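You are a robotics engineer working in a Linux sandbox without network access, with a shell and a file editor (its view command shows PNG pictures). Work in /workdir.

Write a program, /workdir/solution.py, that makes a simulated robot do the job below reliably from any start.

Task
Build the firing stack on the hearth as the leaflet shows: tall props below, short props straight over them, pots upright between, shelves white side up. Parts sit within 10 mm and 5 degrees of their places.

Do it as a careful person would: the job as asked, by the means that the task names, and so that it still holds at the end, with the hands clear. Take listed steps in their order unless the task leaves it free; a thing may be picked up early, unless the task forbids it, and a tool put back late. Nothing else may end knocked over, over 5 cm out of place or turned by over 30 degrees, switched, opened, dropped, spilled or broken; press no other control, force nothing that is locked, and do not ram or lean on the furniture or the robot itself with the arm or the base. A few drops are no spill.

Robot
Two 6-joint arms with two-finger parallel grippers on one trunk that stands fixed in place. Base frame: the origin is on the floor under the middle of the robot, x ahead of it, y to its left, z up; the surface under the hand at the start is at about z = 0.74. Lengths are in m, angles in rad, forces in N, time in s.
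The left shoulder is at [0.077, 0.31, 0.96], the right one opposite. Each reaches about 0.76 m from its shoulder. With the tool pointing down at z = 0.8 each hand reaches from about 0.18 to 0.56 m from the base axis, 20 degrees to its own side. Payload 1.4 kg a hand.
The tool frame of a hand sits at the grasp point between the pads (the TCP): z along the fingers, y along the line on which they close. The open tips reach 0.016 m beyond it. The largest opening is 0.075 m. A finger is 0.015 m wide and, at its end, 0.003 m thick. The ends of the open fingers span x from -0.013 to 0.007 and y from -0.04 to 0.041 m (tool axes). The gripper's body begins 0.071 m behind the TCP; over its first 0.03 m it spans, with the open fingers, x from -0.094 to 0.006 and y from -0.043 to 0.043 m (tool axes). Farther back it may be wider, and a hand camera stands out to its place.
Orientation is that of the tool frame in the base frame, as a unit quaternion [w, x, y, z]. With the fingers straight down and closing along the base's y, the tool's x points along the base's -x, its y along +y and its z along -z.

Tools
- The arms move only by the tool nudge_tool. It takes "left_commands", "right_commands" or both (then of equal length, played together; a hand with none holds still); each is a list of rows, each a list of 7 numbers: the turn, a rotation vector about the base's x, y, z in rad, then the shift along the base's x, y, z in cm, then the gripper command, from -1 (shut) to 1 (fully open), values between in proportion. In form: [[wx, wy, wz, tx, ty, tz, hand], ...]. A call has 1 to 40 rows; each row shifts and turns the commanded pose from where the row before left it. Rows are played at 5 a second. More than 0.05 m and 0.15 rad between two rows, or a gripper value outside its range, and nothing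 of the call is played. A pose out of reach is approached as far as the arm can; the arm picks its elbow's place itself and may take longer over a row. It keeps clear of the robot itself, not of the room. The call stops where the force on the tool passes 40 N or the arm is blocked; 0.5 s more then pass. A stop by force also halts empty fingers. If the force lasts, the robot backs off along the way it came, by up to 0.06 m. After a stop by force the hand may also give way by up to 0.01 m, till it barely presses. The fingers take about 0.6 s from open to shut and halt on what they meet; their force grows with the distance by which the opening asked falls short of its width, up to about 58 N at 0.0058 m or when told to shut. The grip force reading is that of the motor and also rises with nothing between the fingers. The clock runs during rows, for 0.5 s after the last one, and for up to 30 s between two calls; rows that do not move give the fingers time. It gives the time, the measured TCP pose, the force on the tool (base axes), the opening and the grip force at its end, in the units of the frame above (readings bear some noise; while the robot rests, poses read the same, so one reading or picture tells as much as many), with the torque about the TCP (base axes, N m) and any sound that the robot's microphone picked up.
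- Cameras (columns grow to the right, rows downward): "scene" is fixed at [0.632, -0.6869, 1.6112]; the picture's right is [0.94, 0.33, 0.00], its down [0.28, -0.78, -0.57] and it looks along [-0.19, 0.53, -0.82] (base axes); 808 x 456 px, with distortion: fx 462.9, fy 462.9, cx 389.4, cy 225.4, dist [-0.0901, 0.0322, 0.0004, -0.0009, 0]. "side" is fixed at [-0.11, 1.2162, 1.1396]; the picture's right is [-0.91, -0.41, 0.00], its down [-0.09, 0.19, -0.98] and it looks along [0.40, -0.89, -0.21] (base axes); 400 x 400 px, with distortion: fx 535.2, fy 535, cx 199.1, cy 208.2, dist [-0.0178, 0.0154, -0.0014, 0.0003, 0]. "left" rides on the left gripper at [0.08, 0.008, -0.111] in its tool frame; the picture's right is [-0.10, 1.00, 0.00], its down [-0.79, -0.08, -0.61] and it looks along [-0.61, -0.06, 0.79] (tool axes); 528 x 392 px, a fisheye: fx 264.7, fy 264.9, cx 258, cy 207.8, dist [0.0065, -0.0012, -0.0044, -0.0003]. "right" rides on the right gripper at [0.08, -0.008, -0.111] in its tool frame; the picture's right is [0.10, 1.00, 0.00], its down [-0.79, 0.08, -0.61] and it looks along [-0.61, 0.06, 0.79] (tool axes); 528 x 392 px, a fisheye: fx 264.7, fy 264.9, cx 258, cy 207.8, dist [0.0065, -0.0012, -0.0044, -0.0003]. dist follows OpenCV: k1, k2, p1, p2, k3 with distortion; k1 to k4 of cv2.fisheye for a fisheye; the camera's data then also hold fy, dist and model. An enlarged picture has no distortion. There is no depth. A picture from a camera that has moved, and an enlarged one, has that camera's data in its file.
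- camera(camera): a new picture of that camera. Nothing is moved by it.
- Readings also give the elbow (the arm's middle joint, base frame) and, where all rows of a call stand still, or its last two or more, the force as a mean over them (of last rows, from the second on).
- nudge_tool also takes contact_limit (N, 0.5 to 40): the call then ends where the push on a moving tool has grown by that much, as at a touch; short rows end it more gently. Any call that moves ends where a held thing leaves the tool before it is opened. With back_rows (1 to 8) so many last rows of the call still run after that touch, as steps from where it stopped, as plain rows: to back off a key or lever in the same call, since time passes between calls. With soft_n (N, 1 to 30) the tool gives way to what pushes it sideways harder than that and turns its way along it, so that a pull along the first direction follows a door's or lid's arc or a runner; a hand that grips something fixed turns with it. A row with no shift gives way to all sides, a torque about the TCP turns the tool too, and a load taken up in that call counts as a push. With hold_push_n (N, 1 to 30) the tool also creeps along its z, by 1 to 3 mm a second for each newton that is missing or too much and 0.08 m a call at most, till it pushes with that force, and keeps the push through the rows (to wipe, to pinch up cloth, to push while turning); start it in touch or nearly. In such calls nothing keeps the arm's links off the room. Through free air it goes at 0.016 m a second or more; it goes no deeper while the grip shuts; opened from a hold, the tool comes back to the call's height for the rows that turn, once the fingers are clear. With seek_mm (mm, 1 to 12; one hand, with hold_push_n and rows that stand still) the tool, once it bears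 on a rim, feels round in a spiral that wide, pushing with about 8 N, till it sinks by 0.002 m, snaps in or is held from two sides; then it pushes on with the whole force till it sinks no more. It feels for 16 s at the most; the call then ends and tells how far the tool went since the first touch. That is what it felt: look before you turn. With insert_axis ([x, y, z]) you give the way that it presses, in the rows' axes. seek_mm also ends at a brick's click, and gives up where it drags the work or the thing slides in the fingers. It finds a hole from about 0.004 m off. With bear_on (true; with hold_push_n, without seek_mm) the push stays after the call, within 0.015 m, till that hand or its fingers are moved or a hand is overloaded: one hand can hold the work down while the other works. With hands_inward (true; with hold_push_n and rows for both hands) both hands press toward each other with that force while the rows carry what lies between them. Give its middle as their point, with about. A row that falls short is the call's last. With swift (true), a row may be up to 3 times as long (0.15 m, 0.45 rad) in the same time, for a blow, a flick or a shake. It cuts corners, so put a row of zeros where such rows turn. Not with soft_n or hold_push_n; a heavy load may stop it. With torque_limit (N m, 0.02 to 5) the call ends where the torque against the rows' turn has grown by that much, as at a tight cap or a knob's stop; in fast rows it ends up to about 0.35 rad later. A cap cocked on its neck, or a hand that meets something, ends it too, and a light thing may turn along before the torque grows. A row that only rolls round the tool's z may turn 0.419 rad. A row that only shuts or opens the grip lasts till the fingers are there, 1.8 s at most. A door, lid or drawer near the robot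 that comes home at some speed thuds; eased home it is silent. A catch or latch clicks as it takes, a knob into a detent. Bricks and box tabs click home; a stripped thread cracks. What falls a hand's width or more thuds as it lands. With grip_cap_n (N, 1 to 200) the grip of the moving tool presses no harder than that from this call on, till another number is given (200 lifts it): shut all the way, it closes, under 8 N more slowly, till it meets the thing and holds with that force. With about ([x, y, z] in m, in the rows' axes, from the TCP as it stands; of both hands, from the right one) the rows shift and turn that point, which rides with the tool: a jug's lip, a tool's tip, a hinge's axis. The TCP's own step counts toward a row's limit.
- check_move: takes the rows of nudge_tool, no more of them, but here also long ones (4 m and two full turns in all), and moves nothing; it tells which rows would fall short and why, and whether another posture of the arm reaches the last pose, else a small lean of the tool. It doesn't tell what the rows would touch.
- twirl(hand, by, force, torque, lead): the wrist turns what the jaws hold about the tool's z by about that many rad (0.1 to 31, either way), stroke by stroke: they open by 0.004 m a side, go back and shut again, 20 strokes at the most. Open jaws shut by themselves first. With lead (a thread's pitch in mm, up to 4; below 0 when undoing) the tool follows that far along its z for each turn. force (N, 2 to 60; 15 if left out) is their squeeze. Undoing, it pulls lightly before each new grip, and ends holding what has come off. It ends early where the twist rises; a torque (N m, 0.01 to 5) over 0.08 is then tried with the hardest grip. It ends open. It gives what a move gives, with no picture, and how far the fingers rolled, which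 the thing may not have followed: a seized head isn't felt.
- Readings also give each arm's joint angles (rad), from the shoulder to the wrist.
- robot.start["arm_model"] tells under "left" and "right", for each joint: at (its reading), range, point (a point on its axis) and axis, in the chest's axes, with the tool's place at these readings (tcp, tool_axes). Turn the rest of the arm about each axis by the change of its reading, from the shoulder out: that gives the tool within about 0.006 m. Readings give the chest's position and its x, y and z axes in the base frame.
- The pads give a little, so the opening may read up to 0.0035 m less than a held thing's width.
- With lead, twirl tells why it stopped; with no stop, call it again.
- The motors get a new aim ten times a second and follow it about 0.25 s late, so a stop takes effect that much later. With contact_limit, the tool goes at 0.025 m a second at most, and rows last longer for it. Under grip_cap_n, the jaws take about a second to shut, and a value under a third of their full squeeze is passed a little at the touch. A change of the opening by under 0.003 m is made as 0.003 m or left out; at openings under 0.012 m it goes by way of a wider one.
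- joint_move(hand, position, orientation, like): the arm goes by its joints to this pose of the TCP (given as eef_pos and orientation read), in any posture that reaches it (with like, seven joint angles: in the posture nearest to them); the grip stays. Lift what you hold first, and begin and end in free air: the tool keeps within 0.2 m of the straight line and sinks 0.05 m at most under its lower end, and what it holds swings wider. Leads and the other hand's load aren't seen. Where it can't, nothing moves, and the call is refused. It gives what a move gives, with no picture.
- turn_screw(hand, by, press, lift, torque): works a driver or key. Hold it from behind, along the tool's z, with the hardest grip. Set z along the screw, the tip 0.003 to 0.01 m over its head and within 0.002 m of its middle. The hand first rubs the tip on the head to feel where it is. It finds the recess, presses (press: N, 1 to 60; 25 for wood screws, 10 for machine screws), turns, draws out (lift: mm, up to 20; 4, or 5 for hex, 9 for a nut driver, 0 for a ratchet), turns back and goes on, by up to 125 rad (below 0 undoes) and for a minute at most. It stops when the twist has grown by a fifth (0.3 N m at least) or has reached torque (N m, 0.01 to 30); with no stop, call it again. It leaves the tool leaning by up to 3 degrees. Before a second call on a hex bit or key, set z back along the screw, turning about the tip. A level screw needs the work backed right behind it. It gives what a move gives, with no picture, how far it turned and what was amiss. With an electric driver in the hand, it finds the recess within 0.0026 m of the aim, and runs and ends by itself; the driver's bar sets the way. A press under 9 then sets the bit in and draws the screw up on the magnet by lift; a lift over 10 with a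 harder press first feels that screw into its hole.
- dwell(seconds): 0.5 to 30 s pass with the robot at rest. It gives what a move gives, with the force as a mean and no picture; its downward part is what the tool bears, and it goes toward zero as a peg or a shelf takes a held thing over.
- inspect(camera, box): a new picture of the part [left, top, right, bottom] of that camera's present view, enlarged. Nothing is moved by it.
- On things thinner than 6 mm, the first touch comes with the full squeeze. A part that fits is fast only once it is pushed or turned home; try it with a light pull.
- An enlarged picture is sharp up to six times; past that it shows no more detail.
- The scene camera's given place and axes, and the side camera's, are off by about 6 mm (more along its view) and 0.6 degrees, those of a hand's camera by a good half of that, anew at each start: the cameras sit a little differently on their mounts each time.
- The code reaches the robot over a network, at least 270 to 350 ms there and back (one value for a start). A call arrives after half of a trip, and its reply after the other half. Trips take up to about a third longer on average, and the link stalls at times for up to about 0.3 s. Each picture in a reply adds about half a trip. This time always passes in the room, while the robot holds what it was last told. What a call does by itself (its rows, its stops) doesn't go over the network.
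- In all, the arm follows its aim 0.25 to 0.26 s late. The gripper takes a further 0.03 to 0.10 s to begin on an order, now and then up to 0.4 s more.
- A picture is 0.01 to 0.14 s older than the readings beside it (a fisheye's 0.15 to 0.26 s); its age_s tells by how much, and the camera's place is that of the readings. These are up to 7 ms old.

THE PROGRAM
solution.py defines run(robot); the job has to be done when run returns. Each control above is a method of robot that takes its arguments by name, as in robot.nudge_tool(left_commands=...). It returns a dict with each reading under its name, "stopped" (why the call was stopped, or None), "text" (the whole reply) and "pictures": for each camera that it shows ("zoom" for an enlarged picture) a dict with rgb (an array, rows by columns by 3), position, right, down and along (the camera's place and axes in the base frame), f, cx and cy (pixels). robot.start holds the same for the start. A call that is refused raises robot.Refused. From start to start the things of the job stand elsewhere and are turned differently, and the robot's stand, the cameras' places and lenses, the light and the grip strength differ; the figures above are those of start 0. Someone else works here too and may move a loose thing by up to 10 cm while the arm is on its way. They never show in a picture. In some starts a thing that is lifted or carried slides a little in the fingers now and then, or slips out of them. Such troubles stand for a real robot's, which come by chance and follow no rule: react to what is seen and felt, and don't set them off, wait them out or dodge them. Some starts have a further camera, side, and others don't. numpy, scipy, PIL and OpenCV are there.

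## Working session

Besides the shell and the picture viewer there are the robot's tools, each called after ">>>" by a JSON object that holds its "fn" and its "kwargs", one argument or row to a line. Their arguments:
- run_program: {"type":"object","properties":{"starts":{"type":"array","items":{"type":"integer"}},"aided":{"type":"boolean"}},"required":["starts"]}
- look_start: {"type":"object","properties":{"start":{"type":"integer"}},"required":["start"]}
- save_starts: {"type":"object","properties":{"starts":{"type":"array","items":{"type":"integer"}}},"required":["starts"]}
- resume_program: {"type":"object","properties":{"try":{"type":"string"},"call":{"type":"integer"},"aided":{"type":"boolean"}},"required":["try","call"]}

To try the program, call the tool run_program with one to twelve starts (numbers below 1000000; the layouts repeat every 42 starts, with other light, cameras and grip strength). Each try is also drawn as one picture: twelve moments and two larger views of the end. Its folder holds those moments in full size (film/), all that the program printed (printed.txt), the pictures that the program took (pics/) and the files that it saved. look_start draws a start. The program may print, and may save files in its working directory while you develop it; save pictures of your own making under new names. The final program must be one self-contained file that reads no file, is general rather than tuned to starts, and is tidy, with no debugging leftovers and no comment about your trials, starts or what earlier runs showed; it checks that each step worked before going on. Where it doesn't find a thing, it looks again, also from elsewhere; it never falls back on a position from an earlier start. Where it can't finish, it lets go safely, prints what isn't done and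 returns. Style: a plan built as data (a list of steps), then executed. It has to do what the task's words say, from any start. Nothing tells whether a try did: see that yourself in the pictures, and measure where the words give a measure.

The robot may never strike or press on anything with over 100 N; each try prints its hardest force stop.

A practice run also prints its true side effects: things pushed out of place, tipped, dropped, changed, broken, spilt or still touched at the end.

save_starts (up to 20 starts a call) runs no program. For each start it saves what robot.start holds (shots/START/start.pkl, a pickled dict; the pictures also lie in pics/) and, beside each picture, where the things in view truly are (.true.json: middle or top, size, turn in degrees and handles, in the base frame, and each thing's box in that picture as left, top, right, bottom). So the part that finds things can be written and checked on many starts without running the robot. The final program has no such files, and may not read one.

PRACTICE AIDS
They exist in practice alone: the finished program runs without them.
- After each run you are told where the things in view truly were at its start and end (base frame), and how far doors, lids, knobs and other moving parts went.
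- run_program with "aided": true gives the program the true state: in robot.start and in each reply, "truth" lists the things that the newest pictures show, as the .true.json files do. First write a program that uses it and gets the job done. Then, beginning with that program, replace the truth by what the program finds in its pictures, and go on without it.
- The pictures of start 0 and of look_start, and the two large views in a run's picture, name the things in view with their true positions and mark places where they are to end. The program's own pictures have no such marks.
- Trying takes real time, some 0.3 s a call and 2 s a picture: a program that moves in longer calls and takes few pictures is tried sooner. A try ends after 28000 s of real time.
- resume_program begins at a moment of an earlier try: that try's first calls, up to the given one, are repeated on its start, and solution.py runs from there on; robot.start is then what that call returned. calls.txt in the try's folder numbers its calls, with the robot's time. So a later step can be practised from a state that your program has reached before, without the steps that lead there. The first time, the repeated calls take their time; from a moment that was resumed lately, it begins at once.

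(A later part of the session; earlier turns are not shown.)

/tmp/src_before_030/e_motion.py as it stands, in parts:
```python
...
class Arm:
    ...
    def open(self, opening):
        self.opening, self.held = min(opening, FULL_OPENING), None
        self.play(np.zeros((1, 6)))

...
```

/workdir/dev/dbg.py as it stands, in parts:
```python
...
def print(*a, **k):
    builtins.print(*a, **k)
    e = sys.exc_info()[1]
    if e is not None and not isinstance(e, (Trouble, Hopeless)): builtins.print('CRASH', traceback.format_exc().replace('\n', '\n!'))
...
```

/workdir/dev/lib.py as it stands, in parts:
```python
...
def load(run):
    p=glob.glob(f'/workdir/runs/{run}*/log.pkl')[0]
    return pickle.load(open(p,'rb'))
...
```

```bash
cd /workdir; cat src/h_job.py
```

```text
# ----------------------------------------------------------------------------------------- the job

@dataclass(frozen=True)
class Place:
    """A place in the stack: the kind that goes there, its bearing on the circle, and the height of its foot."""
    kind: str
    bearing: float | None   # degrees from the ring at the back; None for the middle
    level: float            # above the hearth's top

    def pose(self, hearth):
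        spot = polar(0 if self.bearing is None else CIRCLE, (self.bearing or 0) * DEG, HEARTH_HEIGHT + self.level)
        return hearth.pose @ frame(spot)

    def __str__(self):
        where = "in the middle" if self.bearing is None else f"at {self.bearing} degrees"
        return f"a {self.kind} {where}, {self.level / MM:.0f} mm over the hearth"


def firing_stack():
    """The leaflet's places in its order; within a layer, those at the back come first."""
    places, level = [], 0.0
    for prop, ware in (("tall prop", "beaker"), ("short prop", "bowl")):
        places += [Place(prop, bearing, level) for bearing in (0, 120, 240)]
        places += [Place(ware, bearing, level) for bearing in (60, 300, 180)]
        level += SHAPES[prop].height
        places.append(Place("shelf", None, level))
        level += SHAPES["shelf"].height
    return places + [Place("cone pack", 90, level), Place("vase", 270, level)]


STACK = firing_stack()
IN_PLACE, SQUARE = 6.5 * MM, 4 * DEG    # the task's 10 mm and 5 degrees, less what the measuring may be off by
SQUEEZE = {"shelf": 45, "tall prop": 25, "short prop": 25, "cone pack": 15, "beaker": 12, "bowl": 12, "vase": 12}
# Points to look at on each arm's side, from the hearth's middle, with the heading from which to do so.
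SURVEY = ((-0.03, 0.02, 0), (0.1, 0.1, 0.6), (-0.14, 0.2, -0.3), (0.15, 0.3, 0), (0.05, 0.45, 0), (-0.1, 0.48, 0),
          (-0.18, 0.36, 0))


class Job:
    def __init__(self, robot):
        self.arms = [Arm(robot, hand) for hand in HANDS]
        self.bench = Bench()
        self.last_arm = self.arms[0]
        self.dice = np.random.default_rng(0)        # so that no search looks from the same places twice

    # ---- the state of the stack

    def occupant(self, place):
        for part in self.bench.of_kind(place.kind):
            miss = difference(part.pose, place.pose(self.bench.hearth))
            if part.stands and norm(miss[:3]) < IN_PLACE and (is_round(part.kind) or abs(miss[5]) < SQUARE):
                return part
        return None

    def top_level(self):
        return max((place.level for place in STACK if self.occupant(place)), default=0.0)

    def is_filled(self, place):
        return place.level < self.top_level() or self.occupant(place) is not None

    def over_hearth(self, part):
        return norm(part.middle[:2] - self.bench.hearth.position[:2]) < self.bench.hearth.shape.radius

    def loose(self, kind=None):
        """The parts that are neither in their places nor built over."""
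        placed, top = [self.occupant(place) for place in STACK], TABLE + HEARTH_HEIGHT + self.top_level()
        return [part for part in self.bench.parts if kind in (None, part.kind) and part not in placed
                and not (self.over_hearth(part) and part.middle[2] < top)]

    # ---- getting about

    def surroundings(self, **options):
        return [Obstacles(self.bench, arm, **options) for arm in self.arms]

    def travel(self, arm, goal, opening=None):
        """Bring the tool to a pose, or as near above it as is clear; the other arm makes way first."""
        for other in self.arms:
            if other is not arm:
                self.park(other)
        self.last_arm = arm
        arm.follow(Obstacles(self.bench, arm).route(goal, opening))

    def park(self, arm):
        rest = resting(arm.hand)
        if np.abs(arm.joints - rest).max() > 0.1:
            arm.follow(Obstacles(self.bench, arm).route(arm.tool_at(rest)))

    # ---- looking

    def look(self, arm):
        """Take a picture where the arm is, and check the map against it."""
        view, missed = arm.view(), len(self.bench.missed)
        support = self.bench.register(view, arm)
        if len(self.bench.missed) > missed:
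            raise Trouble(f"a {self.bench.missed[-1].kind} is not where it was")
        return view, support

    def confirm(self, arm, part):
        if not borne_out(self.look(arm)[1], [part], 0.35):
            self.bench.forget(part)
            raise Trouble(f"the {part.kind} is not seen where it should be")

    def view_of(self, arm, point, heading=0.0, pitch=12 * DEG, distance=0.33):
        """Go and take a picture of a point from about that side, slant and distance."""
        bearing = np.arctan2(*(point - shoulder_of(arm.hand))[1::-1]) + self.dice.normal(0, 0.1)
        choices = np.array(list(itertools.product(np.arange(-1.2, 1.21, 0.2), np.arange(0, 0.8, 0.12),
                                                  (0.25, 0.29, 0.33, 0.38, 0.46))))
        axes = tool_axes(bearing + choices[:, 0], choices[:, 1])
        sight_lines = choices[:, 2:] * (axes @ unit(np.array([-0.25, 0, 1])))
        poses = frame(point - sight_lines - axes @ arm.mount[:3, 3], axes)
        joints = arm.joints_for(poses)
        cost = np.square((choices - (heading, pitch, distance)) / (0.5, 0.3, 0.07)).sum(1)
        gaps = Obstacles(self.bench, arm).gap(joints, FULL_OPENING, TABLE + 0.09)
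        cost[(room(joints) < 0.06) | (gaps < 0.035)] = np.inf
        if np.isinf(cost.min()):
            return None
        self.travel(arm, poses[cost.argmin()])
        return arm.view()

    def views_round(self, arm, point, headings, distance=0.27):
        """Pictures of the topmost surface at a point from several sides, fitted to the map."""
        views, point = [], np.r_[point[:2], self.bench.floor_at(point[None])]
        for heading in headings:
            view = self.view_of(arm, point, heading, self.dice.uniform(0, 0.4), distance)
            if view:
                self.bench.register(view, arm)
                views.append(view)
        return views

    def search(self):
        """Look for the lacking parts, in any stance: first round where they were last, then all over the bench."""
        bench = self.bench
        points = [part.middle for part in bench.missed[:3]]
        tour = lattice((-0.09, 0.13), (-0.5, 0.5), 0.2) + bench.hearth.position
        for point in points + sorted(tour, key=lambda spot: norm(spot - points[0]) if points else spot[1]):
            if not bench.lacking():
                break
            arm = self.last_arm if abs(point[1]) < 0.08 else self.arms[int(point[1] < 0)]
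            views = self.views_round(arm, point, (-0.9, 0, 0.9))
            for first in views if len(views) > 1 else ():
                bench.discover([first] + [view for view in views if view is not first], LEANING, point)
        bench.missed = []

    # ---- choosing

    def handiest(self, place):
        """The loose part to use for this place, with regard to the other open places of its layer."""
        parts = self.loose(place.kind)
        places = [place] + [other for other in STACK if (other.kind, other.level) == (place.kind, place.level)
                            and other != place and not self.is_filled(other)][:len(parts) - 1]
        takes = [Handlings(self.surroundings(but=[part]), place.kind, part.pose, True).least for part in parts]
        leaves = [Handlings(self.surroundings(), place.kind, p.pose(self.bench.hearth), False).least for p in places]
        costs = np.array([[min((take + leave).min(), take.min() + leave.min() + DETOUR) for leave in leaves]
                          for take in takes])
        costs[:, 1:] = np.minimum(costs[:, 1:], 20)
        orders = itertools.permutations(range(len(parts)), len(places))
        return parts[min(orders, key=lambda order: costs[order, range(len(places))].sum())[0]]

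    def setting_aside(self, part, later=None):
        """The best transfer of a part to a free spot on the bench, from which it can later go to its place."""
        now, transfer = self.surroundings(but=[part]), None
        if not is_upset(part):
            place = min((place for place in STACK if place.kind == part.kind), key=self.is_filled)
            leave = Handlings(self.surroundings(but=self.loose()), part.kind, place.pose(self.bench.hearth), False)
            transfer = stopover(self.bench, part, leave, now, later or now)
        if not (transfer or part.stands or part.kind == "shelf"):
            transfer = righting(self.bench, part, now)
        return transfer

    def unblocking(self, part, limit):
        """A transfer that takes away a neighbour for whose sake this part costs over the limit, if there is one."""
        grasps = (TURNING_GRASPS if is_upset(part) else GRASPS)[part.kind]
        nearest = sorted(self.loose(), key=lambda other: norm(other.middle - part.middle))
        for count in range(1, min(len(nearest), 5) + 1):
            take = Handlings(self.surroundings(but=nearest[:count]), part.kind, part.pose, True, grasps)
            if take.least.min() < limit:
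                return self.setting_aside(nearest[count - 1]) if count > 1 else None
        return None

    def transfer_for(self, part, place):
        """The next transfer for a part: straight to this place if it belongs there, else by way of the bench."""
        direct = None
        if part.kind == place.kind and not is_upset(part):
            around = self.surroundings(but=[part])
            take = Handlings(around, part.kind, part.pose, True)
            leave = Handlings(around, part.kind, place.pose(self.bench.hearth), False)
            direct = Transfer(part, take, leave)
            if direct.cost < take.least.min() + leave.least.min() + DETOUR:
                return direct
            direct.cost -= 1
        best = cheapest([direct, self.setting_aside(part)])
        if best and best.cost < AWKWARD:
            return best
        return self.unblocking(part, AWKWARD / 2 if best else np.inf) or best

    def choose(self, place):
        """The transfer to make next for this place.  Parts that have fallen or stand on something come first."""
        if any(tilt_of(shelf.pose) > np.pi / 2 for shelf in self.loose("shelf")):
            raise Hopeless("a shelf has fallen white side down and cannot be turned over")
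        strays = [part for part in self.loose() if not part.stands or part.position[2] > TABLE + BATTEN + 5 * MM]
        for part in sorted(strays, key=lambda stray: -stray.middle[2]):
            transfer = self.transfer_for(part, place)
            if transfer:
                return transfer
        if any(self.over_hearth(part) for part in strays):
            raise Trouble("a stray part could not be taken off the stack")
        if not self.loose(place.kind):
            raise Hopeless(f"no further {place.kind} was found")
        part = self.handiest(place)
        transfer = self.transfer_for(part, place)
        if not transfer:
            self.bench.forget(part)
            raise Trouble(f"no way was found to grasp the {place.kind}")
        return transfer

    def hemmed_in(self):
        """A transfer that brings forward a part which the growing stack would put out of reach, if there is one."""
        for kind in list(dict.fromkeys(place.kind for place in STACK if not self.is_filled(place)))[1:]:
            index = max(i for i, place in enumerate(STACK) if place.kind == kind)
            top = TABLE + HEARTH_HEIGHT + max(place.level + SHAPES[place.kind].height for place in STACK[:index])
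            gone = [part for part in self.loose() if all(place.kind != part.kind for place in STACK[index:])]
            for part in self.loose(kind) if kind != "shelf" else ():
                later = self.surroundings(but=gone + [part], stack_top=top)
                now, then = (Handlings(around, kind, part.pose, True).least.min()
                             for around in (self.surroundings(but=[part]), later))
                if then > max(DETOUR, now + 1.5) and (transfer := self.setting_aside(part, later)):
                    return transfer
        return None

    # ---- taking and setting down

    def take(self, transfer):
        arm, part, hold = transfer.arm, transfer.part, transfer.hold
        self.travel(arm, part.pose @ hold, transfer.opening)
        arm.open(transfer.opening)
        part.cov = part.cov + part.leeway(1 * MM, 1 * DEG)
        self.confirm(arm, part)
        arm.settle(level_with(part.pose @ hold, arm.tool), 2.5 * MM, 0.02)
        clear = part.corners[:, 2].max() + 25 * MM
        if arm.tool[2, 3] > clear + 15 * MM:
            arm.glide(shifted(part.pose @ hold, (clear - (part.pose @ hold)[2, 3]) * UP), 0.012)
            self.confirm(arm, part)
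        arm.settle(level_with(part.pose @ hold, arm.tool), 1.5 * MM, 0.02)
        arm.lower(part.pose @ hold)
        self.look(arm)
        if norm(difference(part.pose @ hold, arm.tool)[:3]) > 7 * MM:
            arm.relax()
            self.bench.forget(part)
            raise Trouble(f"the fingers were held up on their way round the {part.kind}")
        arm.settle(part.pose @ hold, 1.5 * MM, 1 * MM)
        self.bench.things.remove(part)
        arm.in_hand = inverse(arm.tool) @ part.pose
        arm.shut(part, SQUEEZE[part.kind])
        if abs(arm.width + 2 * MM - transfer.grasp.width) > 5 * MM:
            width = arm.width
            self.bench.missed.append(part)
            arm.open(transfer.opening)
            raise Trouble(f"the fingers closed to {width / MM:.0f} mm on the {part.kind}")
        # The pads centre the part and square it up; only its place along them and its swing stay as they were met.
        met = difference(inverse(part.pose @ hold) @ arm.tool, np.eye(4)) * (1, 0, 1, 0, 1, 0)
        arm.in_hand = inverse(transfer.grasp.pose @ nudged(np.eye(4), met))

    def check_load(self, arm):
        """Look at the part in the hand and at what lies below it.  Returns how far it has slid and swung."""
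        view, _ = self.look(arm)
        before, tool = arm.held.pose, view.pose @ inverse(arm.mount)
        track_load(arm.enlarge(view, arm.held), self.bench.things, arm.held, tool)
        arm.in_hand = inverse(tool) @ arm.held.pose
        return difference(arm.held.pose, before)

    def put(self, arm, end):
        """Set the held part down in that pose, feeling for its support, and check that it stays there."""
        part, foot = arm.held, carry(end, arm.held.shape.corners)[:, 2].min()

        def tool_for(height, aside=0.0):
            tool = end @ inverse(arm.in_hand)
            return shifted(tool, height * UP + aside * np.cross(tool[:3, 1], UP))

        def watch_load():
            slide = self.check_load(arm)
            if norm(slide[:3]) > 5 * MM or norm(slide[3:]) > 5 * DEG:
                if np.isinf(Obstacles(self.bench, arm).strain(tool_for(0), arm.width + 8 * MM, foot, 0.03)):
                    raise Trouble(f"the {part.kind} has slid too far in the fingers to be set down there")

        self.travel(arm, tool_for(0))
        watch_load()
        if arm.tool[2, 3] < tool_for(10 * MM)[2, 3]:
            arm.glide(level_with(arm.tool, tool_for(12 * MM)))
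        arm.settle(level_with(tool_for(0), arm.tool), 2 * MM, 0.02)
        arm.glide(tool_for(12 * MM), 0.012)
        for aside in (0, 3 * MM, -3 * MM):
            watch_load()
            arm.settle(tool_for(12 * MM, aside), 1.2 * MM, 5 * MM)
            arm.lower(tool_for(-5 * MM if foot < TABLE + MM else 0, aside))
            arm.relax()
            height = arm.tool[2, 3] - tool_for(0)[2, 3]
            if height < (8 * MM if foot < TABLE + MM or aside < 0 else 3.6 * MM):
                break
            arm.glide(shifted(arm.tool, 14 * MM * UP))
        else:
            arm.bumps.append(tool_for(0))
            raise Trouble(f"something keeps the {part.kind} from going down")
        part.pose = level_with(frame((arm.tool @ arm.in_hand)[:3, 3], end[:3, :3]), end)
        part.cov = part.leeway(2 * MM, 3 * DEG)
        self.bench.things.append(part)
        arm.open(arm.width + FINGER_ROOM)
        arm.glide(shifted(arm.tool, np.clip(0.93 - foot, 0.04, 0.06) * UP))
        self.confirm(arm, part)

    def move(self, transfer):
        try:
            self.take(transfer)
        except Trouble:
            transfer.arm.bumps.append(transfer.part.pose @ transfer.hold)
            raise
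        self.put(transfer.arm, transfer.end)

    def recover(self):
        """After any trouble: empty the hands, and find again what is missing from the map."""
        for arm in self.arms:
            if arm.lost:
                part, arm.lost = arm.lost, None
                floor = min(self.bench.floor_at(part.middle[None])[0], part.position[2])
                part.pose = upright(np.r_[part.middle[:2], floor], yaw_of(part.pose))
                self.bench.missed.insert(0, part)
            if arm.held:
                self.put(arm, unloading(self.bench, arm))
        if self.bench.missed:
            self.search()

    def let_go(self):
        """Lower whatever is still held on to what lies below it, open the fingers and take the arms away."""
        for arm in self.arms:
            if arm.held:
                with suppress(Trouble):
                    lowest = carry(arm.tool @ arm.in_hand, arm.held.shape.corners)[:, 2].min()
                    arm.lower(shifted(arm.tool, (TABLE - lowest) * UP))
                    arm.relax()
                with suppress(Trouble):
                    arm.open(arm.width + FINGER_ROOM)
                    arm.glide(shifted(arm.tool, 0.08 * UP))
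        with suppress(Trouble):
            self.clear()

    # ---- the steps

    def find_hearth(self):
        """Find the hearth.  One picture leaves its bearing in doubt; further ones from other sides settle it."""
        for x, arm in itertools.product((0.46, 0.55, 0.38), self.arms):
            side = side_of(arm.hand)
            view = self.view_of(arm, np.array([x, 0.03 * side, TABLE]), 0.4 * side, distance=0.38)
            if view and self.bench.find_hearth(view, arm):
                arm.doubt = arm.doubt + spread(*ERROR_OF_NEW_MAP)
                self.bench.register(view, arm)
                self.views_round(arm, self.bench.hearth.position, (0.8, -0.8, 0), 0.35)
                self.bench.hearth.pose = arm.straighten() @ self.bench.hearth.pose
                return

    def find_leaflet(self):
        """Unless the survey has shown it, look for the leaflet behind the hearth, so as to keep clear of it."""
        for y, arm in itertools.product((0.05, 0.2), self.arms):
            if not self.bench.of_kind("leaflet"):
                point = self.bench.hearth.position + (0.2, y * side_of(arm.hand), 0)
                view = self.view_of(arm, point, pitch=35 * DEG, distance=0.42)
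                if view and self.bench.register(view, arm):
                    self.bench.find_leaflet(view)

    def survey(self):
        """Find all the parts, and let both arms learn where they are."""
        bench, views = self.bench, []
        for arm, (x, y, heading) in itertools.product(self.arms, SURVEY):
            side = side_of(arm.hand)
            view = self.view_of(arm, bench.hearth.position + (x, side * y, 0), side * heading)
            if view:
                arm.measure_fingers(view)
                if bench.register(view, arm):
                    views.insert(0, view)
                    if not bench.of_kind("leaflet"):
                        bench.find_leaflet(view)
                    bench.discover(views)
        if not views:
            raise Trouble("no picture could be matched to the hearth")
        bench.adjust(views)
        for first in views:
            bench.discover([first] + [view for view in views if view is not first])
        bench.missed = []
        self.search()
        bench.battens = [shelf.position for shelf in bench.of_kind("shelf")]

    def make_room(self):
        for _ in range(4):
            transfer = self.hemmed_in()
            if not transfer:
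                break
            self.move(transfer)

    def fill(self, place):
        for _ in range(3):
            if not self.is_filled(place) and not self.loose(place.kind):
                self.search()
        if not self.is_filled(place):
            self.move(self.choose(place))

    def inspect(self):
        """Look over the stack from two sides; a part of its top layer that is not plainly seen is sought anew."""
        layer = [self.occupant(place) for place in STACK if place.level == self.top_level() and self.occupant(place)]
        views = self.views_round(self.last_arm, self.bench.hearth.position, (-0.7, 0.7))
        for part in layer:
            pose = part.pose
            if not any(borne_out(fit([view], self.bench.things, [part], [2])[0], [part], 0.45)
                       for view in views if part in self.bench.things):
                self.bench.forget(part)
            part.pose = pose

    def clear(self):
        for arm in self.arms:
            self.park(arm)


@dataclass
class Step:
    name: str
    do: Callable
    holds: Callable = lambda: True      # whether what the step is to bring about is the case
    attempts: int = 0


MOST_ATTEMPTS = 12


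def build_plan(job):
    plan = [Step("find the hearth", job.find_hearth, lambda: job.bench.hearth is not None),
            Step("find the parts", job.survey),
            Step("find the leaflet", job.find_leaflet)]
    for kind, layer in itertools.groupby(STACK, key=lambda place: place.kind):
        if kind == "shelf":
            plan.append(Step("look over what the shelf is to cover", job.inspect))
        plan.append(Step("bring forward what the stack would hem in", job.make_room))
        plan += [Step(f"set {place}", partial(job.fill, place), partial(job.is_filled, place)) for place in layer]
    return plan + [Step("look over the finished stack", job.inspect), Step("take the hands clear", job.clear)]


def execute(plan, job):
    """Work through the plan, going back to any step that no longer holds.  Returns the steps that are not done."""
    index = 0
    while index < len(plan) and plan[index].attempts < MOST_ATTEMPTS:
        plan[index].attempts += 1
        try:
            job.recover()
            index = next((i for i in range(index) if not plan[i].holds()), index)
            plan[index].do()
            index += plan[index].holds()
        except Exception as trouble:
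            print(f"{plan[index].name}: {trouble}")
            if isinstance(trouble, Hopeless):
                break
    return plan[index:]


def run(robot):
    job = Job(robot)
    left = execute(build_plan(job), job)
    if left:
        job.let_go()
        print("Not done:", *(step.name for step in left), sep="\n  ")
    else:
        print("The firing stack is built.")
```

```bash
cd /workdir; ls runs/032_start89 runs/032_start89/film | head -50; grep -n "left the tool" runs/032_start89/log.txt | cut -c1-420; sed -n 318,328p runs/032_start89/calls.txt | cut -c1-250
```

```text
runs/032_start89:
calls.txt
film
film.png
log.pkl
log.txt
pics
printed.txt
solution.py

runs/032_start89/film:
00_0s.png
01_64s.png
02_137s.png
03_218s.png
04_342s.png
05_541s.png
06_863s.png
07_1072s.png
08_1419s.png
09_1785s.png
10_2420s.png
11_2868s.png
389:   #323 t623 r follow n19 cmd [123.8 109.  158.4] did [ 0.  -1.6 94.3] at [ 337.8 -111.9  866.6] lag [124.  108.1  61.2] F [ 0.2  1.4 -0.4] w9.0 g0.1 stopped in row 6 (right hand): the held thing left the tool; the commanded pose is now the measured one
318 614.7 s nudge_tool
319 616.2 s nudge_tool
320 617.5 s nudge_tool
321 617.9 s camera
322 620.7 s nudge_tool
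323 622.9 s nudge_tool
324 627.3 s nudge_tool
325 627.7 s camera
326 632.1 s nudge_tool
327 632.4 s camera
328 636.9 s nudge_tool
```

```bash
cd /workdir; cat src/e_motion.py src/d_arm.py
```

```text
# ------------------------------------------------------------------------------------------ moving

class Trouble(Exception):
    """Something did not work this time; the step may be tried again."""


class Hopeless(Exception):
    """The job cannot be finished."""


# What the readings leave out: joint offsets, give (rad per m of lever), the arm's stand, its camera's seat.
ERROR_MEAN = np.r_[np.zeros(6), (0, 0.03, 0, 0.06, 0.14, 0), np.zeros(12)]
ERROR_SPREAD = np.r_[np.array([0.7, 0.7, 0.7, 3.5, 2.5, 3.5]) * DEG, (0, 0.01, 0.02, 0.03, 0.06, 0),
                     (0.02, 0.02, 0.015), np.array([0.5, 0.8, 2.0]) * DEG, (0.003, 0.004, 0.006), [0.4 * DEG] * 3]
ERROR_DRIFT = np.r_[(0.002, 0.001, 0.001, 0.002, 0.002, 0.003), np.zeros(18)]
ERROR_OF_NEW_MAP = np.r_[np.zeros(12), (0.1, 0.1, 0, 0, 0, 10 * DEG), np.zeros(6)]
CAMERA_NOISE = spread(*[0.3 * MM] * 3, *[0.05 * DEG] * 3)
SOFTNESS = np.array([0, 0.0094, 0.018, 0.085, 0.079, 0.109])    # of the joints, in rad per N m
SHELF_WEIGHT, PART_WEIGHT = 3.4, 0.55


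class Arm:
    """One arm: where its fingers truly are, as learnt from its camera, and the calls that move them."""

    def __init__(self, robot, hand):
        self.robot, self.hand = robot, hand
        self.read(robot.start)
        self.aim, self.opening = self.joints, FULL_OPENING
        self.held = self.in_hand = self.lost = None
        self.bumps = []                 # tool poses at which this arm has failed, and which it then shuns
        read_pose = forward(hand, self.joints)[0]
        self.bracket = self.mount = inverse(read_pose) @ View(robot.start["pictures"][hand]).given
        self.errors, self.doubt, self.mounts = ERROR_MEAN, spread(*ERROR_SPREAD), []
        self.learn(read_pose, spread(*[8 * MM] * 3, 1, 1, 1), inverse(self.bracket))

    def read(self, reply):
        self.joints, self.width = joints_from(reply, self.hand), reply[self.hand + "_width"]
        return reply

    # ---- the model

    def camera_at(self, joints, errors):
        offsets, give, stand, seat = np.split(errors, 4, -1)
        flange = forward(self.hand, joints + offsets + give * levers(joints))[0]
        return nudged(np.eye(4), stand) @ flange @ self.bracket @ nudged(np.eye(4), seat)

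    def tool_at(self, joints):
        return self.camera_at(joints, self.errors) @ inverse(self.mount)

    @property
    def tool(self):
        return self.tool_at(self.joints)

    @property
    def lag(self):
        """How far the tool is from where its motors aim; it grows when the tool presses on something."""
        return norm(difference(self.tool_at(self.aim + self.sag(self.joints)), self.tool)[:3])

    def joints_for(self, pose):
        """The joint readings at which the tool is truly at this pose."""
        offsets, give, stand, seat = np.split(self.errors, 4)
        back = self.mount @ inverse(self.bracket @ nudged(np.eye(4), seat))
        bent = solve(self.hand, inverse(nudged(np.eye(4), stand)) @ pose @ back)
        return bent - offsets - give * levers(bent - offsets - give * levers(bent - offsets))

    def sag(self, joints):
        """How far the joints fall short of their aim under the weight of the held part."""
        if not self.held:
            return 0 * joints
        tools = forward(self.hand, joints[..., None, :] + 1e-6 * np.eye(7, 6, -1))[0]
        heights = carry(tools @ self.in_hand, [self.held.shape.height / 2 * UP])[..., 0, 2]
        weight = SHELF_WEIGHT if self.held.kind == "shelf" else PART_WEIGHT
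        return weight * SOFTNESS * (heights[..., :1] - heights[..., 1:]) / 1e-6

    def linear(self, errors, ahead=np.eye(4)):
        """The camera's pose under these errors, and how it changes with each of them."""
        poses = self.camera_at(self.joints, errors + 1e-6 * np.eye(25, 24, -1)) @ ahead
        return poses[0], difference(poses[1:], poses[0]).T / 1e-6

    def learn(self, pose, cov, ahead=np.eye(4)):
        """Kalman update of the errors from a measured pose of the camera, or of a frame ahead of it."""
        errors = self.errors
        for _ in range(3):
            expected, slope = self.linear(errors, ahead)
            gain = self.doubt @ slope.T @ np.linalg.inv(slope @ self.doubt @ slope.T + cov + CAMERA_NOISE)
            errors = self.errors + gain @ (difference(pose, expected) + slope @ (errors - self.errors))
        self.errors, self.doubt = errors, self.doubt - gain @ slope @ self.doubt

    def straighten(self):
        """Bring the tool's place and the arm's heading back to their readings.  Returns the move for the map."""
        offsets, give, stand, seat = np.split(self.errors, 4)
        believed = upright(self.tool[:3, 3], stand[5] + offsets[0])
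        move = level_with(frame(forward(self.hand, self.joints)[0][:3, 3]), believed) @ inverse(believed)
        self.errors = np.r_[offsets, give, difference(move @ nudged(np.eye(4), stand), np.eye(4)), seat]
        return move

    # ---- the camera

    def view(self):
        """A new picture, with the camera where the arm's model expects it."""
        view = View(self.robot.camera(camera=self.hand)["pictures"][self.hand])
        self.doubt = self.doubt + spread(*ERROR_DRIFT)
        view.pose, slope = self.linear(self.errors)
        view.cov = 4 * (slope @ self.doubt @ slope.T + CAMERA_NOISE)
        view.riders = [Thing("hand", self.tool, shape=hand_shape(self.width))]
        if self.held:
            self.held.pose, self.held.cov = self.tool @ self.in_hand, FIXED
            view.riders.append(self.held)
        return view

    def enlarge(self, view, thing):
        """An enlarged picture of a thing in the view that was just taken."""
        pixels = np.clip(view.project(thing.corners), 0, view.size)
        middle, half = (pixels.min(0) + pixels.max(0)) / 2, np.clip(np.ptp(pixels, axis=0).max() / 2 + 30, 85, 170)
        middle = np.clip(middle, half, view.size - 1 - half)
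        reply = self.robot.inspect(camera=self.hand, box=[int(edge) for edge in (*middle - half, *middle + half)])
        close = View(reply["pictures"]["zoom"])
        close.pose, close.riders = view.pose @ inverse(view.given) @ close.given, view.riders
        return close

    def measure_fingers(self, view):
        """Find the open fingers in a picture, which tells how the camera sits on this hand."""
        hand = view.riders[0]
        fingers = Thing("hand", view.pose @ inverse(self.mount), spread(*[5 * MM] * 3, *[0.3 * DEG] * 3),
                        hand_shape(self.width, whole=False))
        cov, view.cov, view.riders = view.cov, FIXED, [fingers]
        if borne_out(fit([view], [], [fingers], [10, 8, 5, 3, 2])[0], [fingers], 0.3, 40):
            self.mounts.append(difference(inverse(fingers.pose) @ view.pose, self.bracket))
            self.mount = nudged(self.bracket, np.median(self.mounts, 0))
        hand.pose, view.cov, view.riders = view.pose @ inverse(self.mount), cov, [hand]

    # ---- the moves

    def play(self, steps, **options):
        """Play steps of the tool, then rest a moment."""
        grip = -1.0 if self.held else 2 * self.opening / FULL_OPENING - 1
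        rows = np.array([[*step[3:], *step[:3] * 100, grip] for step in np.vstack([steps, np.zeros(6)])]).tolist()
        for first in range(0, len(rows), 40):
            try:
                reply = self.robot.nudge_tool(**{self.hand + "_commands": rows[first:first + 40]}, **options)
                stopped, fell_short = self.read(reply)["stopped"], any("out of reach" in name for name in reply)
            except self.robot.Refused as refusal:
                stopped, fell_short = str(refusal), True
            if stopped or fell_short:
                self.aim = self.joints
            if self.held and (self.width < 12 * MM or "left the tool" in (stopped or "")):
                self.held.pose, self.lost, self.held = self.tool @ self.in_hand, self.held, None
                raise Trouble(f"the {self.lost.kind} is not in the {self.hand} hand")
            if stopped:
                raise Trouble(f"the {self.hand} arm was stopped: {stopped}")
            if fell_short:
                break

    def lead(self, legs, stride):
        """Lead the motors' aim along legs, each a run of joint angles, easing in and out of each."""
        stride, spin = (min(stride, 0.03), 0.11) if self.held else (stride, 0.14)
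        marks = [self.aim[None]]
        for leg in legs:
            leg = np.vstack([marks[-1][-1], leg])
            poses = forward(self.hand, leg)[0]
            steps = difference(poses[1:], poses[:-1])
            effort = np.r_[0, np.cumsum(np.maximum(norm(steps[:, :3]) / stride, norm(steps[:, 3:]) / spin))]
            time = np.linspace(0, 1, int(1.6 * effort[-1]) + 2)[1:]
            eased = effort[-1] * time ** 2 * (3 - 2 * time)
            marks.append(np.column_stack([np.interp(eased, effort, angles) for angles in leg.T]))
        poses = forward(self.hand, np.vstack(marks))[0]
        self.aim = marks[-1][-1]
        self.play(difference(poses[1:], poses[:-1]))

    def follow(self, legs):
        """Go through free air along legs, each a run of joint readings."""
        self.lead([leg - self.sag(leg) for leg in legs], 0.045)
        end = self.tool_at(legs[-1][-1])
        if norm(difference(end, self.tool)[:3]) > 0.025:
            self.bumps.append(end)
            self.relax()
            raise Trouble(f"the {self.hand} arm was held up on its way")
        self.aim = self.joints - self.sag(self.joints)

    def glide(self, goal, stride=0.02):
        """Move the tool a short way, straight to a pose."""
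        way = np.linspace(0, 1, 9)[1:, None] * difference(goal, self.tool)
        joints = self.joints_for(nudged(self.tool, way))
        if room(joints[-1]) < -0.02:
            raise Trouble(f"the {self.hand} arm does not reach there")
        self.lead([joints + self.aim - self.joints], stride)

    def settle(self, goal, across, along):
        """Work off what the joints' friction leaves, till the tool is that near to the goal, across and in height."""
        for _ in range(6):
            miss = difference(goal, self.tool)
            there = norm(miss[:2]) < across and abs(miss[2]) < along and norm(miss[3:]) < 1.2 * DEG
            if there or self.lag > 18 * MM:
                break
            self.glide(nudged(self.tool, 0.8 * miss))

    def lower(self, goal):
        """Go down to the goal in short steps, or till something holds the tool up."""
        stalled, left = 0.0, self.tool[2, 3] - goal[2, 3]
        while left > 1.7 * MM and stalled < (4 * MM if left < 3 * MM else 12 * MM):
            step = np.clip(left / 2, 2 * MM, 4 * MM if stalled else 12 * MM)
            self.glide(shifted(goal, (left - step) * UP), 0.005)
            before, left = left, self.tool[2, 3] - goal[2, 3]
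            stalled = 0.0 if before - left > 0.6 * step else stalled + step - (before - left)

    def relax(self):
        """Aim at where the arm is, so that it neither presses on anything nor holds it up."""
        self.lead([self.joints[None]], 0.01)

    def open(self, opening):
        self.opening, self.held = min(opening, FULL_OPENING), None
        self.play(np.zeros((1, 6)))

    def shut(self, part, force):
        self.held = part
        self.play(np.zeros((3, 6)), grip_cap_n=force)


# -------------------------------------------------------------------------------------- kinematics
# Joints are kept in one form for both arms: heading, shoulder, elbow, wrist pitch, wrist yaw, roll.

UPPER_ARM, FOREARM, FOREARM_BEND, WRIST, SHOULDER_OFFSET = 0.264, 0.2523, 0.2402, 0.074, 0.02
TOOL_OFFSET = np.array([0.044, 0.0, 0.1663])
TOOL_DOWN = np.diag([-1.0, 1.0, -1.0])
JOINT_LOW = np.array([-2.0, -1.536, 0.5, -1.536, -1.536, -2.059])
JOINT_HIGH = np.array([2.0, 2.059, 3.054, 1.536, 1.536, 2.059])


def side_of(hand):
    return 1 if hand == "left" else -1


def shoulder_of(hand):
    return np.array([0.06, 0.3 * side_of(hand), 0.96])


def joints_from(reading, hand):
    q, side = reading[hand + "_joint angles"], side_of(hand)
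    return np.array([-side * q[0], q[1], q[3], q[4], side * (q[5] - np.pi / 2), side * q[6]])


def tool_axes(yaw, pitch, roll=0.0):
    """The tool pointing down, then leant forward by pitch and headed to yaw; the camera trails it."""
    angles = np.stack(np.broadcast_arrays(yaw, -np.asarray(pitch), roll), -1)
    return Rotation.from_euler("ZYX", angles.reshape(-1, 3)).as_matrix().reshape(angles.shape + (3,)) @ TOOL_DOWN


def forward(hand, joints):
    """The tool's pose, and the places of shoulder, elbow, wrist pitch joint and wrist centre."""
    heading, shoulder, elbow, pitch, yaw, roll = np.moveaxis(np.asarray(joints), -1, 0)
    out = np.stack([np.cos(heading), np.sin(heading), 0 * heading], -1)
    places = [shoulder_of(hand) + SHOULDER_OFFSET * out]
    for length, angle in ((UPPER_ARM, shoulder), (FOREARM, shoulder + elbow - FOREARM_BEND),
                          (WRIST, shoulder + elbow + pitch)):
        places.append(places[-1] + length * (np.sin(angle)[..., None] * out + np.cos(angle)[..., None] * UP))
    axes = tool_axes(heading, np.pi - shoulder - elbow - pitch, yaw) @ upright(0 * out, -roll)[..., :3, :3]
    return frame(places[-1] + axes @ TOOL_OFFSET, axes), np.stack(places, -2)


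def solve(hand, pose):
    """Joints for a tool pose.  Where it is out of reach they lie beyond their limits."""
    axes = pose[..., :3, :3]
    centre = pose[..., :3, 3] - axes @ TOOL_OFFSET - shoulder_of(hand)
    heading = np.arctan2(centre[..., 1], centre[..., 0])
    local = upright(0 * centre, -heading)[..., :3, :3] @ axes
    lean = np.arctan2(local[..., 0, 2], local[..., 2, 2]) % (2 * np.pi)
    yaw = np.arcsin(np.clip(local[..., 1, 2], -1, 1))
    roll = np.arctan2(-local[..., 1, 0], local[..., 1, 1])
    out = norm(centre[..., :2]) - SHOULDER_OFFSET - WRIST * np.sin(lean)
    up = centre[..., 2] - WRIST * np.cos(lean)
    cosine = (out ** 2 + up ** 2 - UPPER_ARM ** 2 - FOREARM ** 2) / (2 * UPPER_ARM * FOREARM)
    bend = np.arccos(np.clip(cosine, -1, 1))
    shoulder = np.arctan2(out, up) - np.arctan2(FOREARM * np.sin(bend), UPPER_ARM + FOREARM * np.cos(bend))
    elbow = bend + FOREARM_BEND
    return np.stack([heading, shoulder, elbow, lean - shoulder - elbow, yaw, roll], -1)


def room(joints):
    """How far the joints are from their nearest limit; the elbow's counts less, as it fades near full stretch."""
    return np.minimum((joints - JOINT_LOW) * [1, 1, 0.5, 1, 1, 1], JOINT_HIGH - joints).min(-1)


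def levers(joints):
    """The lever (m) by which the hand's weight pulls on each joint."""
    _, shoulder, elbow, pitch, yaw, _ = np.moveaxis(joints, -1, 0)
    lean, hand = shoulder + elbow + pitch, 0.07
    on_pitch = (WRIST + hand * np.cos(yaw)) * np.sin(lean)
    on_elbow = on_pitch + FOREARM * np.sin(shoulder + elbow - FOREARM_BEND)
    on_shoulder = on_elbow + UPPER_ARM * np.sin(shoulder)
    return np.stack([0 * yaw, on_shoulder, on_elbow, on_pitch, hand * np.cos(lean) * np.sin(yaw), 0 * yaw], -1)
```

```bash
cd /workdir; python3 - <<'E'
import pickle,numpy as np
s,L=pickle.load(open('runs/032_start89/log.pkl','rb'))
n=0
for name,k,r in L:
    if r is None: continue
    n+=1
    if 319<=n<=329:
        t=[o for o in (r.get('truth') or []) if o['name']=='short kiln prop']
        print(n,name,r.get('time'),[(np.round(o['centre'],3).tolist(),o.get('tilt')) for o in t], r.get('stopped'), {a:b for a,b in r.items() if 'sound' in a})
        if n==323: print(np.round(np.array(k['right_commands']),2)); print([a for a in r])
E
grep -l "broken" runs/*/printed.txt | head; grep -h "\-60\.0" runs/*/*.txt | cut -c1-200 | head
```

```text
319 nudge_tool 616.2 [([0.545, 0.051, 0.887], 0), ([0.461, 0.097, 0.887], 0), ([0.341, -0.106, 0.762], 0)] None {}
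320 nudge_tool 617.5 [([0.545, 0.051, 0.887], 0), ([0.461, 0.097, 0.887], 0), ([0.341, -0.106, 0.762], 0)] None {}
321 camera None [([0.545, 0.051, 0.887], 0), ([0.461, 0.097, 0.887], 0), ([0.341, -0.106, 0.762], 0)] None {}
322 nudge_tool 620.7 [([0.545, 0.051, 0.887], 0), ([0.461, 0.097, 0.887], 0), ([0.341, -0.106, 0.763], 0)] None {}
323 nudge_tool 622.9 [([0.545, 0.051, 0.887], 0), ([0.461, 0.097, 0.887], 0), ([0.302, -0.149, 0.753], 90)] stopped in row 6 (right hand): the held thing left the tool; the commanded pose is now the measured one {}
[[ 0.01 -0.01  0.    0.18  0.12  0.55 -1.  ]
 [ 0.   -0.    0.    0.02 -0.    1.92 -1.  ]
 [ 0.   -0.    0.    0.01 -0.01  2.5  -1.  ]
 [ 0.   -0.    0.    0.01 -0.01  2.5  -1.  ]
 [ 0.   -0.    0.    0.   -0.01  1.92 -1.  ]
 [ 0.   -0.    0.   -0.   -0.01  0.77 -1.  ]
 [ 0.   -0.    0.    0.35  0.29  0.24 -1.  ]
 [ 0.   -0.    0.01  0.96  0.78  0.66 -1.  ]
 [ 0.   -0.    0.01  1.4   1.16  0.97 -1.  ]
 [ 0.   -0.    0.02  1.69  1.42  1.18 -1.  ]
 [ 0.   -0.    0.02  1.82  1.57  1.28 -1.  ]
 [ 0.   -0.    0.02  1.8   1.59  1.29 -1.  ]
 [ 0.   -0.    0.02  1.62  1.49  1.18 -1.  ]
 [ 0.   -0.    0.02  1.31  1.26  0.97 -1.  ]
 [ 0.   -0.    0.02  0.87  0.88  0.66 -1.  ]
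 [ 0.   -0.    0.01  0.31  0.33  0.24 -1.  ]
 [ 0.   -0.   -0.    0.01  0.02 -1.5  -1.  ]
 [ 0.   -0.   -0.    0.01  0.01 -1.5  -1.  ]
 [ 0.    0.    0.    0.    0.    0.   -1.  ]]
['stopped', 'time', 'left_eef_pos', 'left_orientation', 'left_contact_force', 'left_wrist_torque', 'left_width', 'left_finger_force', 'left_joint angles', 'left_elbow', 'right_eef_pos', 'right_orientation', 'right_contact_force', 'right_wrist_torque', 'right_width', 'right_finger_force', 'right_joint angles', 'right_elbow', "right joints allow a turn about the tool's z of", 'chest position', 'chest axes', 'stopped in row 6 (right hand)', 'truth', 'pictures']
324 nudge_tool 627.3 [([0.545, 0.051, 0.887], 0), ([0.461, 0.097, 0.887], 0), ([11.444, -7.524, -60.001], 92)] None {}
325 camera None [([0.545, 0.051, 0.887], 0), ([0.461, 0.097, 0.887], 0), ([11.444, -7.524, -60.001], 92)] None {}
326 nudge_tool 632.1 [([0.545, 0.051, 0.887], 0), ([0.461, 0.097, 0.887], 0), ([11.444, -7.524, -60.001], 92)] None {}
327 camera None [([0.545, 0.051, 0.887], 0), ([0.461, 0.097, 0.887], 0), ([11.444, -7.524, -60.001], 92)] None {}
328 nudge_tool 636.9 [([0.545, 0.051, 0.887], 0), ([0.461, 0.097, 0.887], 0), ([11.444, -7.524, -60.001], 92)] None {}
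329 camera None [([0.545, 0.051, 0.887], 0), ([0.461, 0.097, 0.887], 0), ([11.444, -7.524, -60.001], 92)] None {}
   load slid [ 0.1  0.5 -0.2  0.3  0.3  0.2] err[0.9 0.4 1.2] tilt 0.7/1 yaw -60/-60.0
   load slid [ 0.2  0.  -0.2  0.   0.1 -0. ] err[1.1 0.8 0.4] tilt 1.5/2 yaw -60/-60.0
   confirm cone pack [160 148] rel [ -90.3 -179.8    0. ] err[0.7 1.2 0. ] tilt 0.0/0 yaw -60/-60.0
   confirm cone pack [137 116] rel [ -90.  -179.8    0. ] err[1.  1.2 0. ] tilt 0.0/0 yaw -60/-60.0
   confirm cone pack [135 109] rel [ -90.1 -179.9    0. ] err[0.9 1.1 0. ] tilt 0.0/0 yaw -60/-60.0
   load slid [ 0.5  0.8  0.4  0.3  0.1 -0. ] err[0.4 0.1 2.1] tilt 0.2/0 yaw -60/-60.0
   load slid [-0.   0.  -0.2  0.   0.1 -0. ] err[1.  0.2 1.6] tilt 0.3/1 yaw -60/-60.0
   load slid [ 0.1  0.5  0.3  0.2  0.1 -0.1] err[0.4 0.8 1.9] tilt 0.8/1 yaw -60/-60.0
   load slid [-0.1 -0.   0.1 -0.1  0.2  0. ] err[0.6 0.8 1.2] tilt 0.3/1 yaw -60/-60.0
   confirm cone pack [146 134] rel [-149.4  149.8    0. ] err[1.1 0.3 0. ] tilt 0.0/0 yaw -60/-60.0
```

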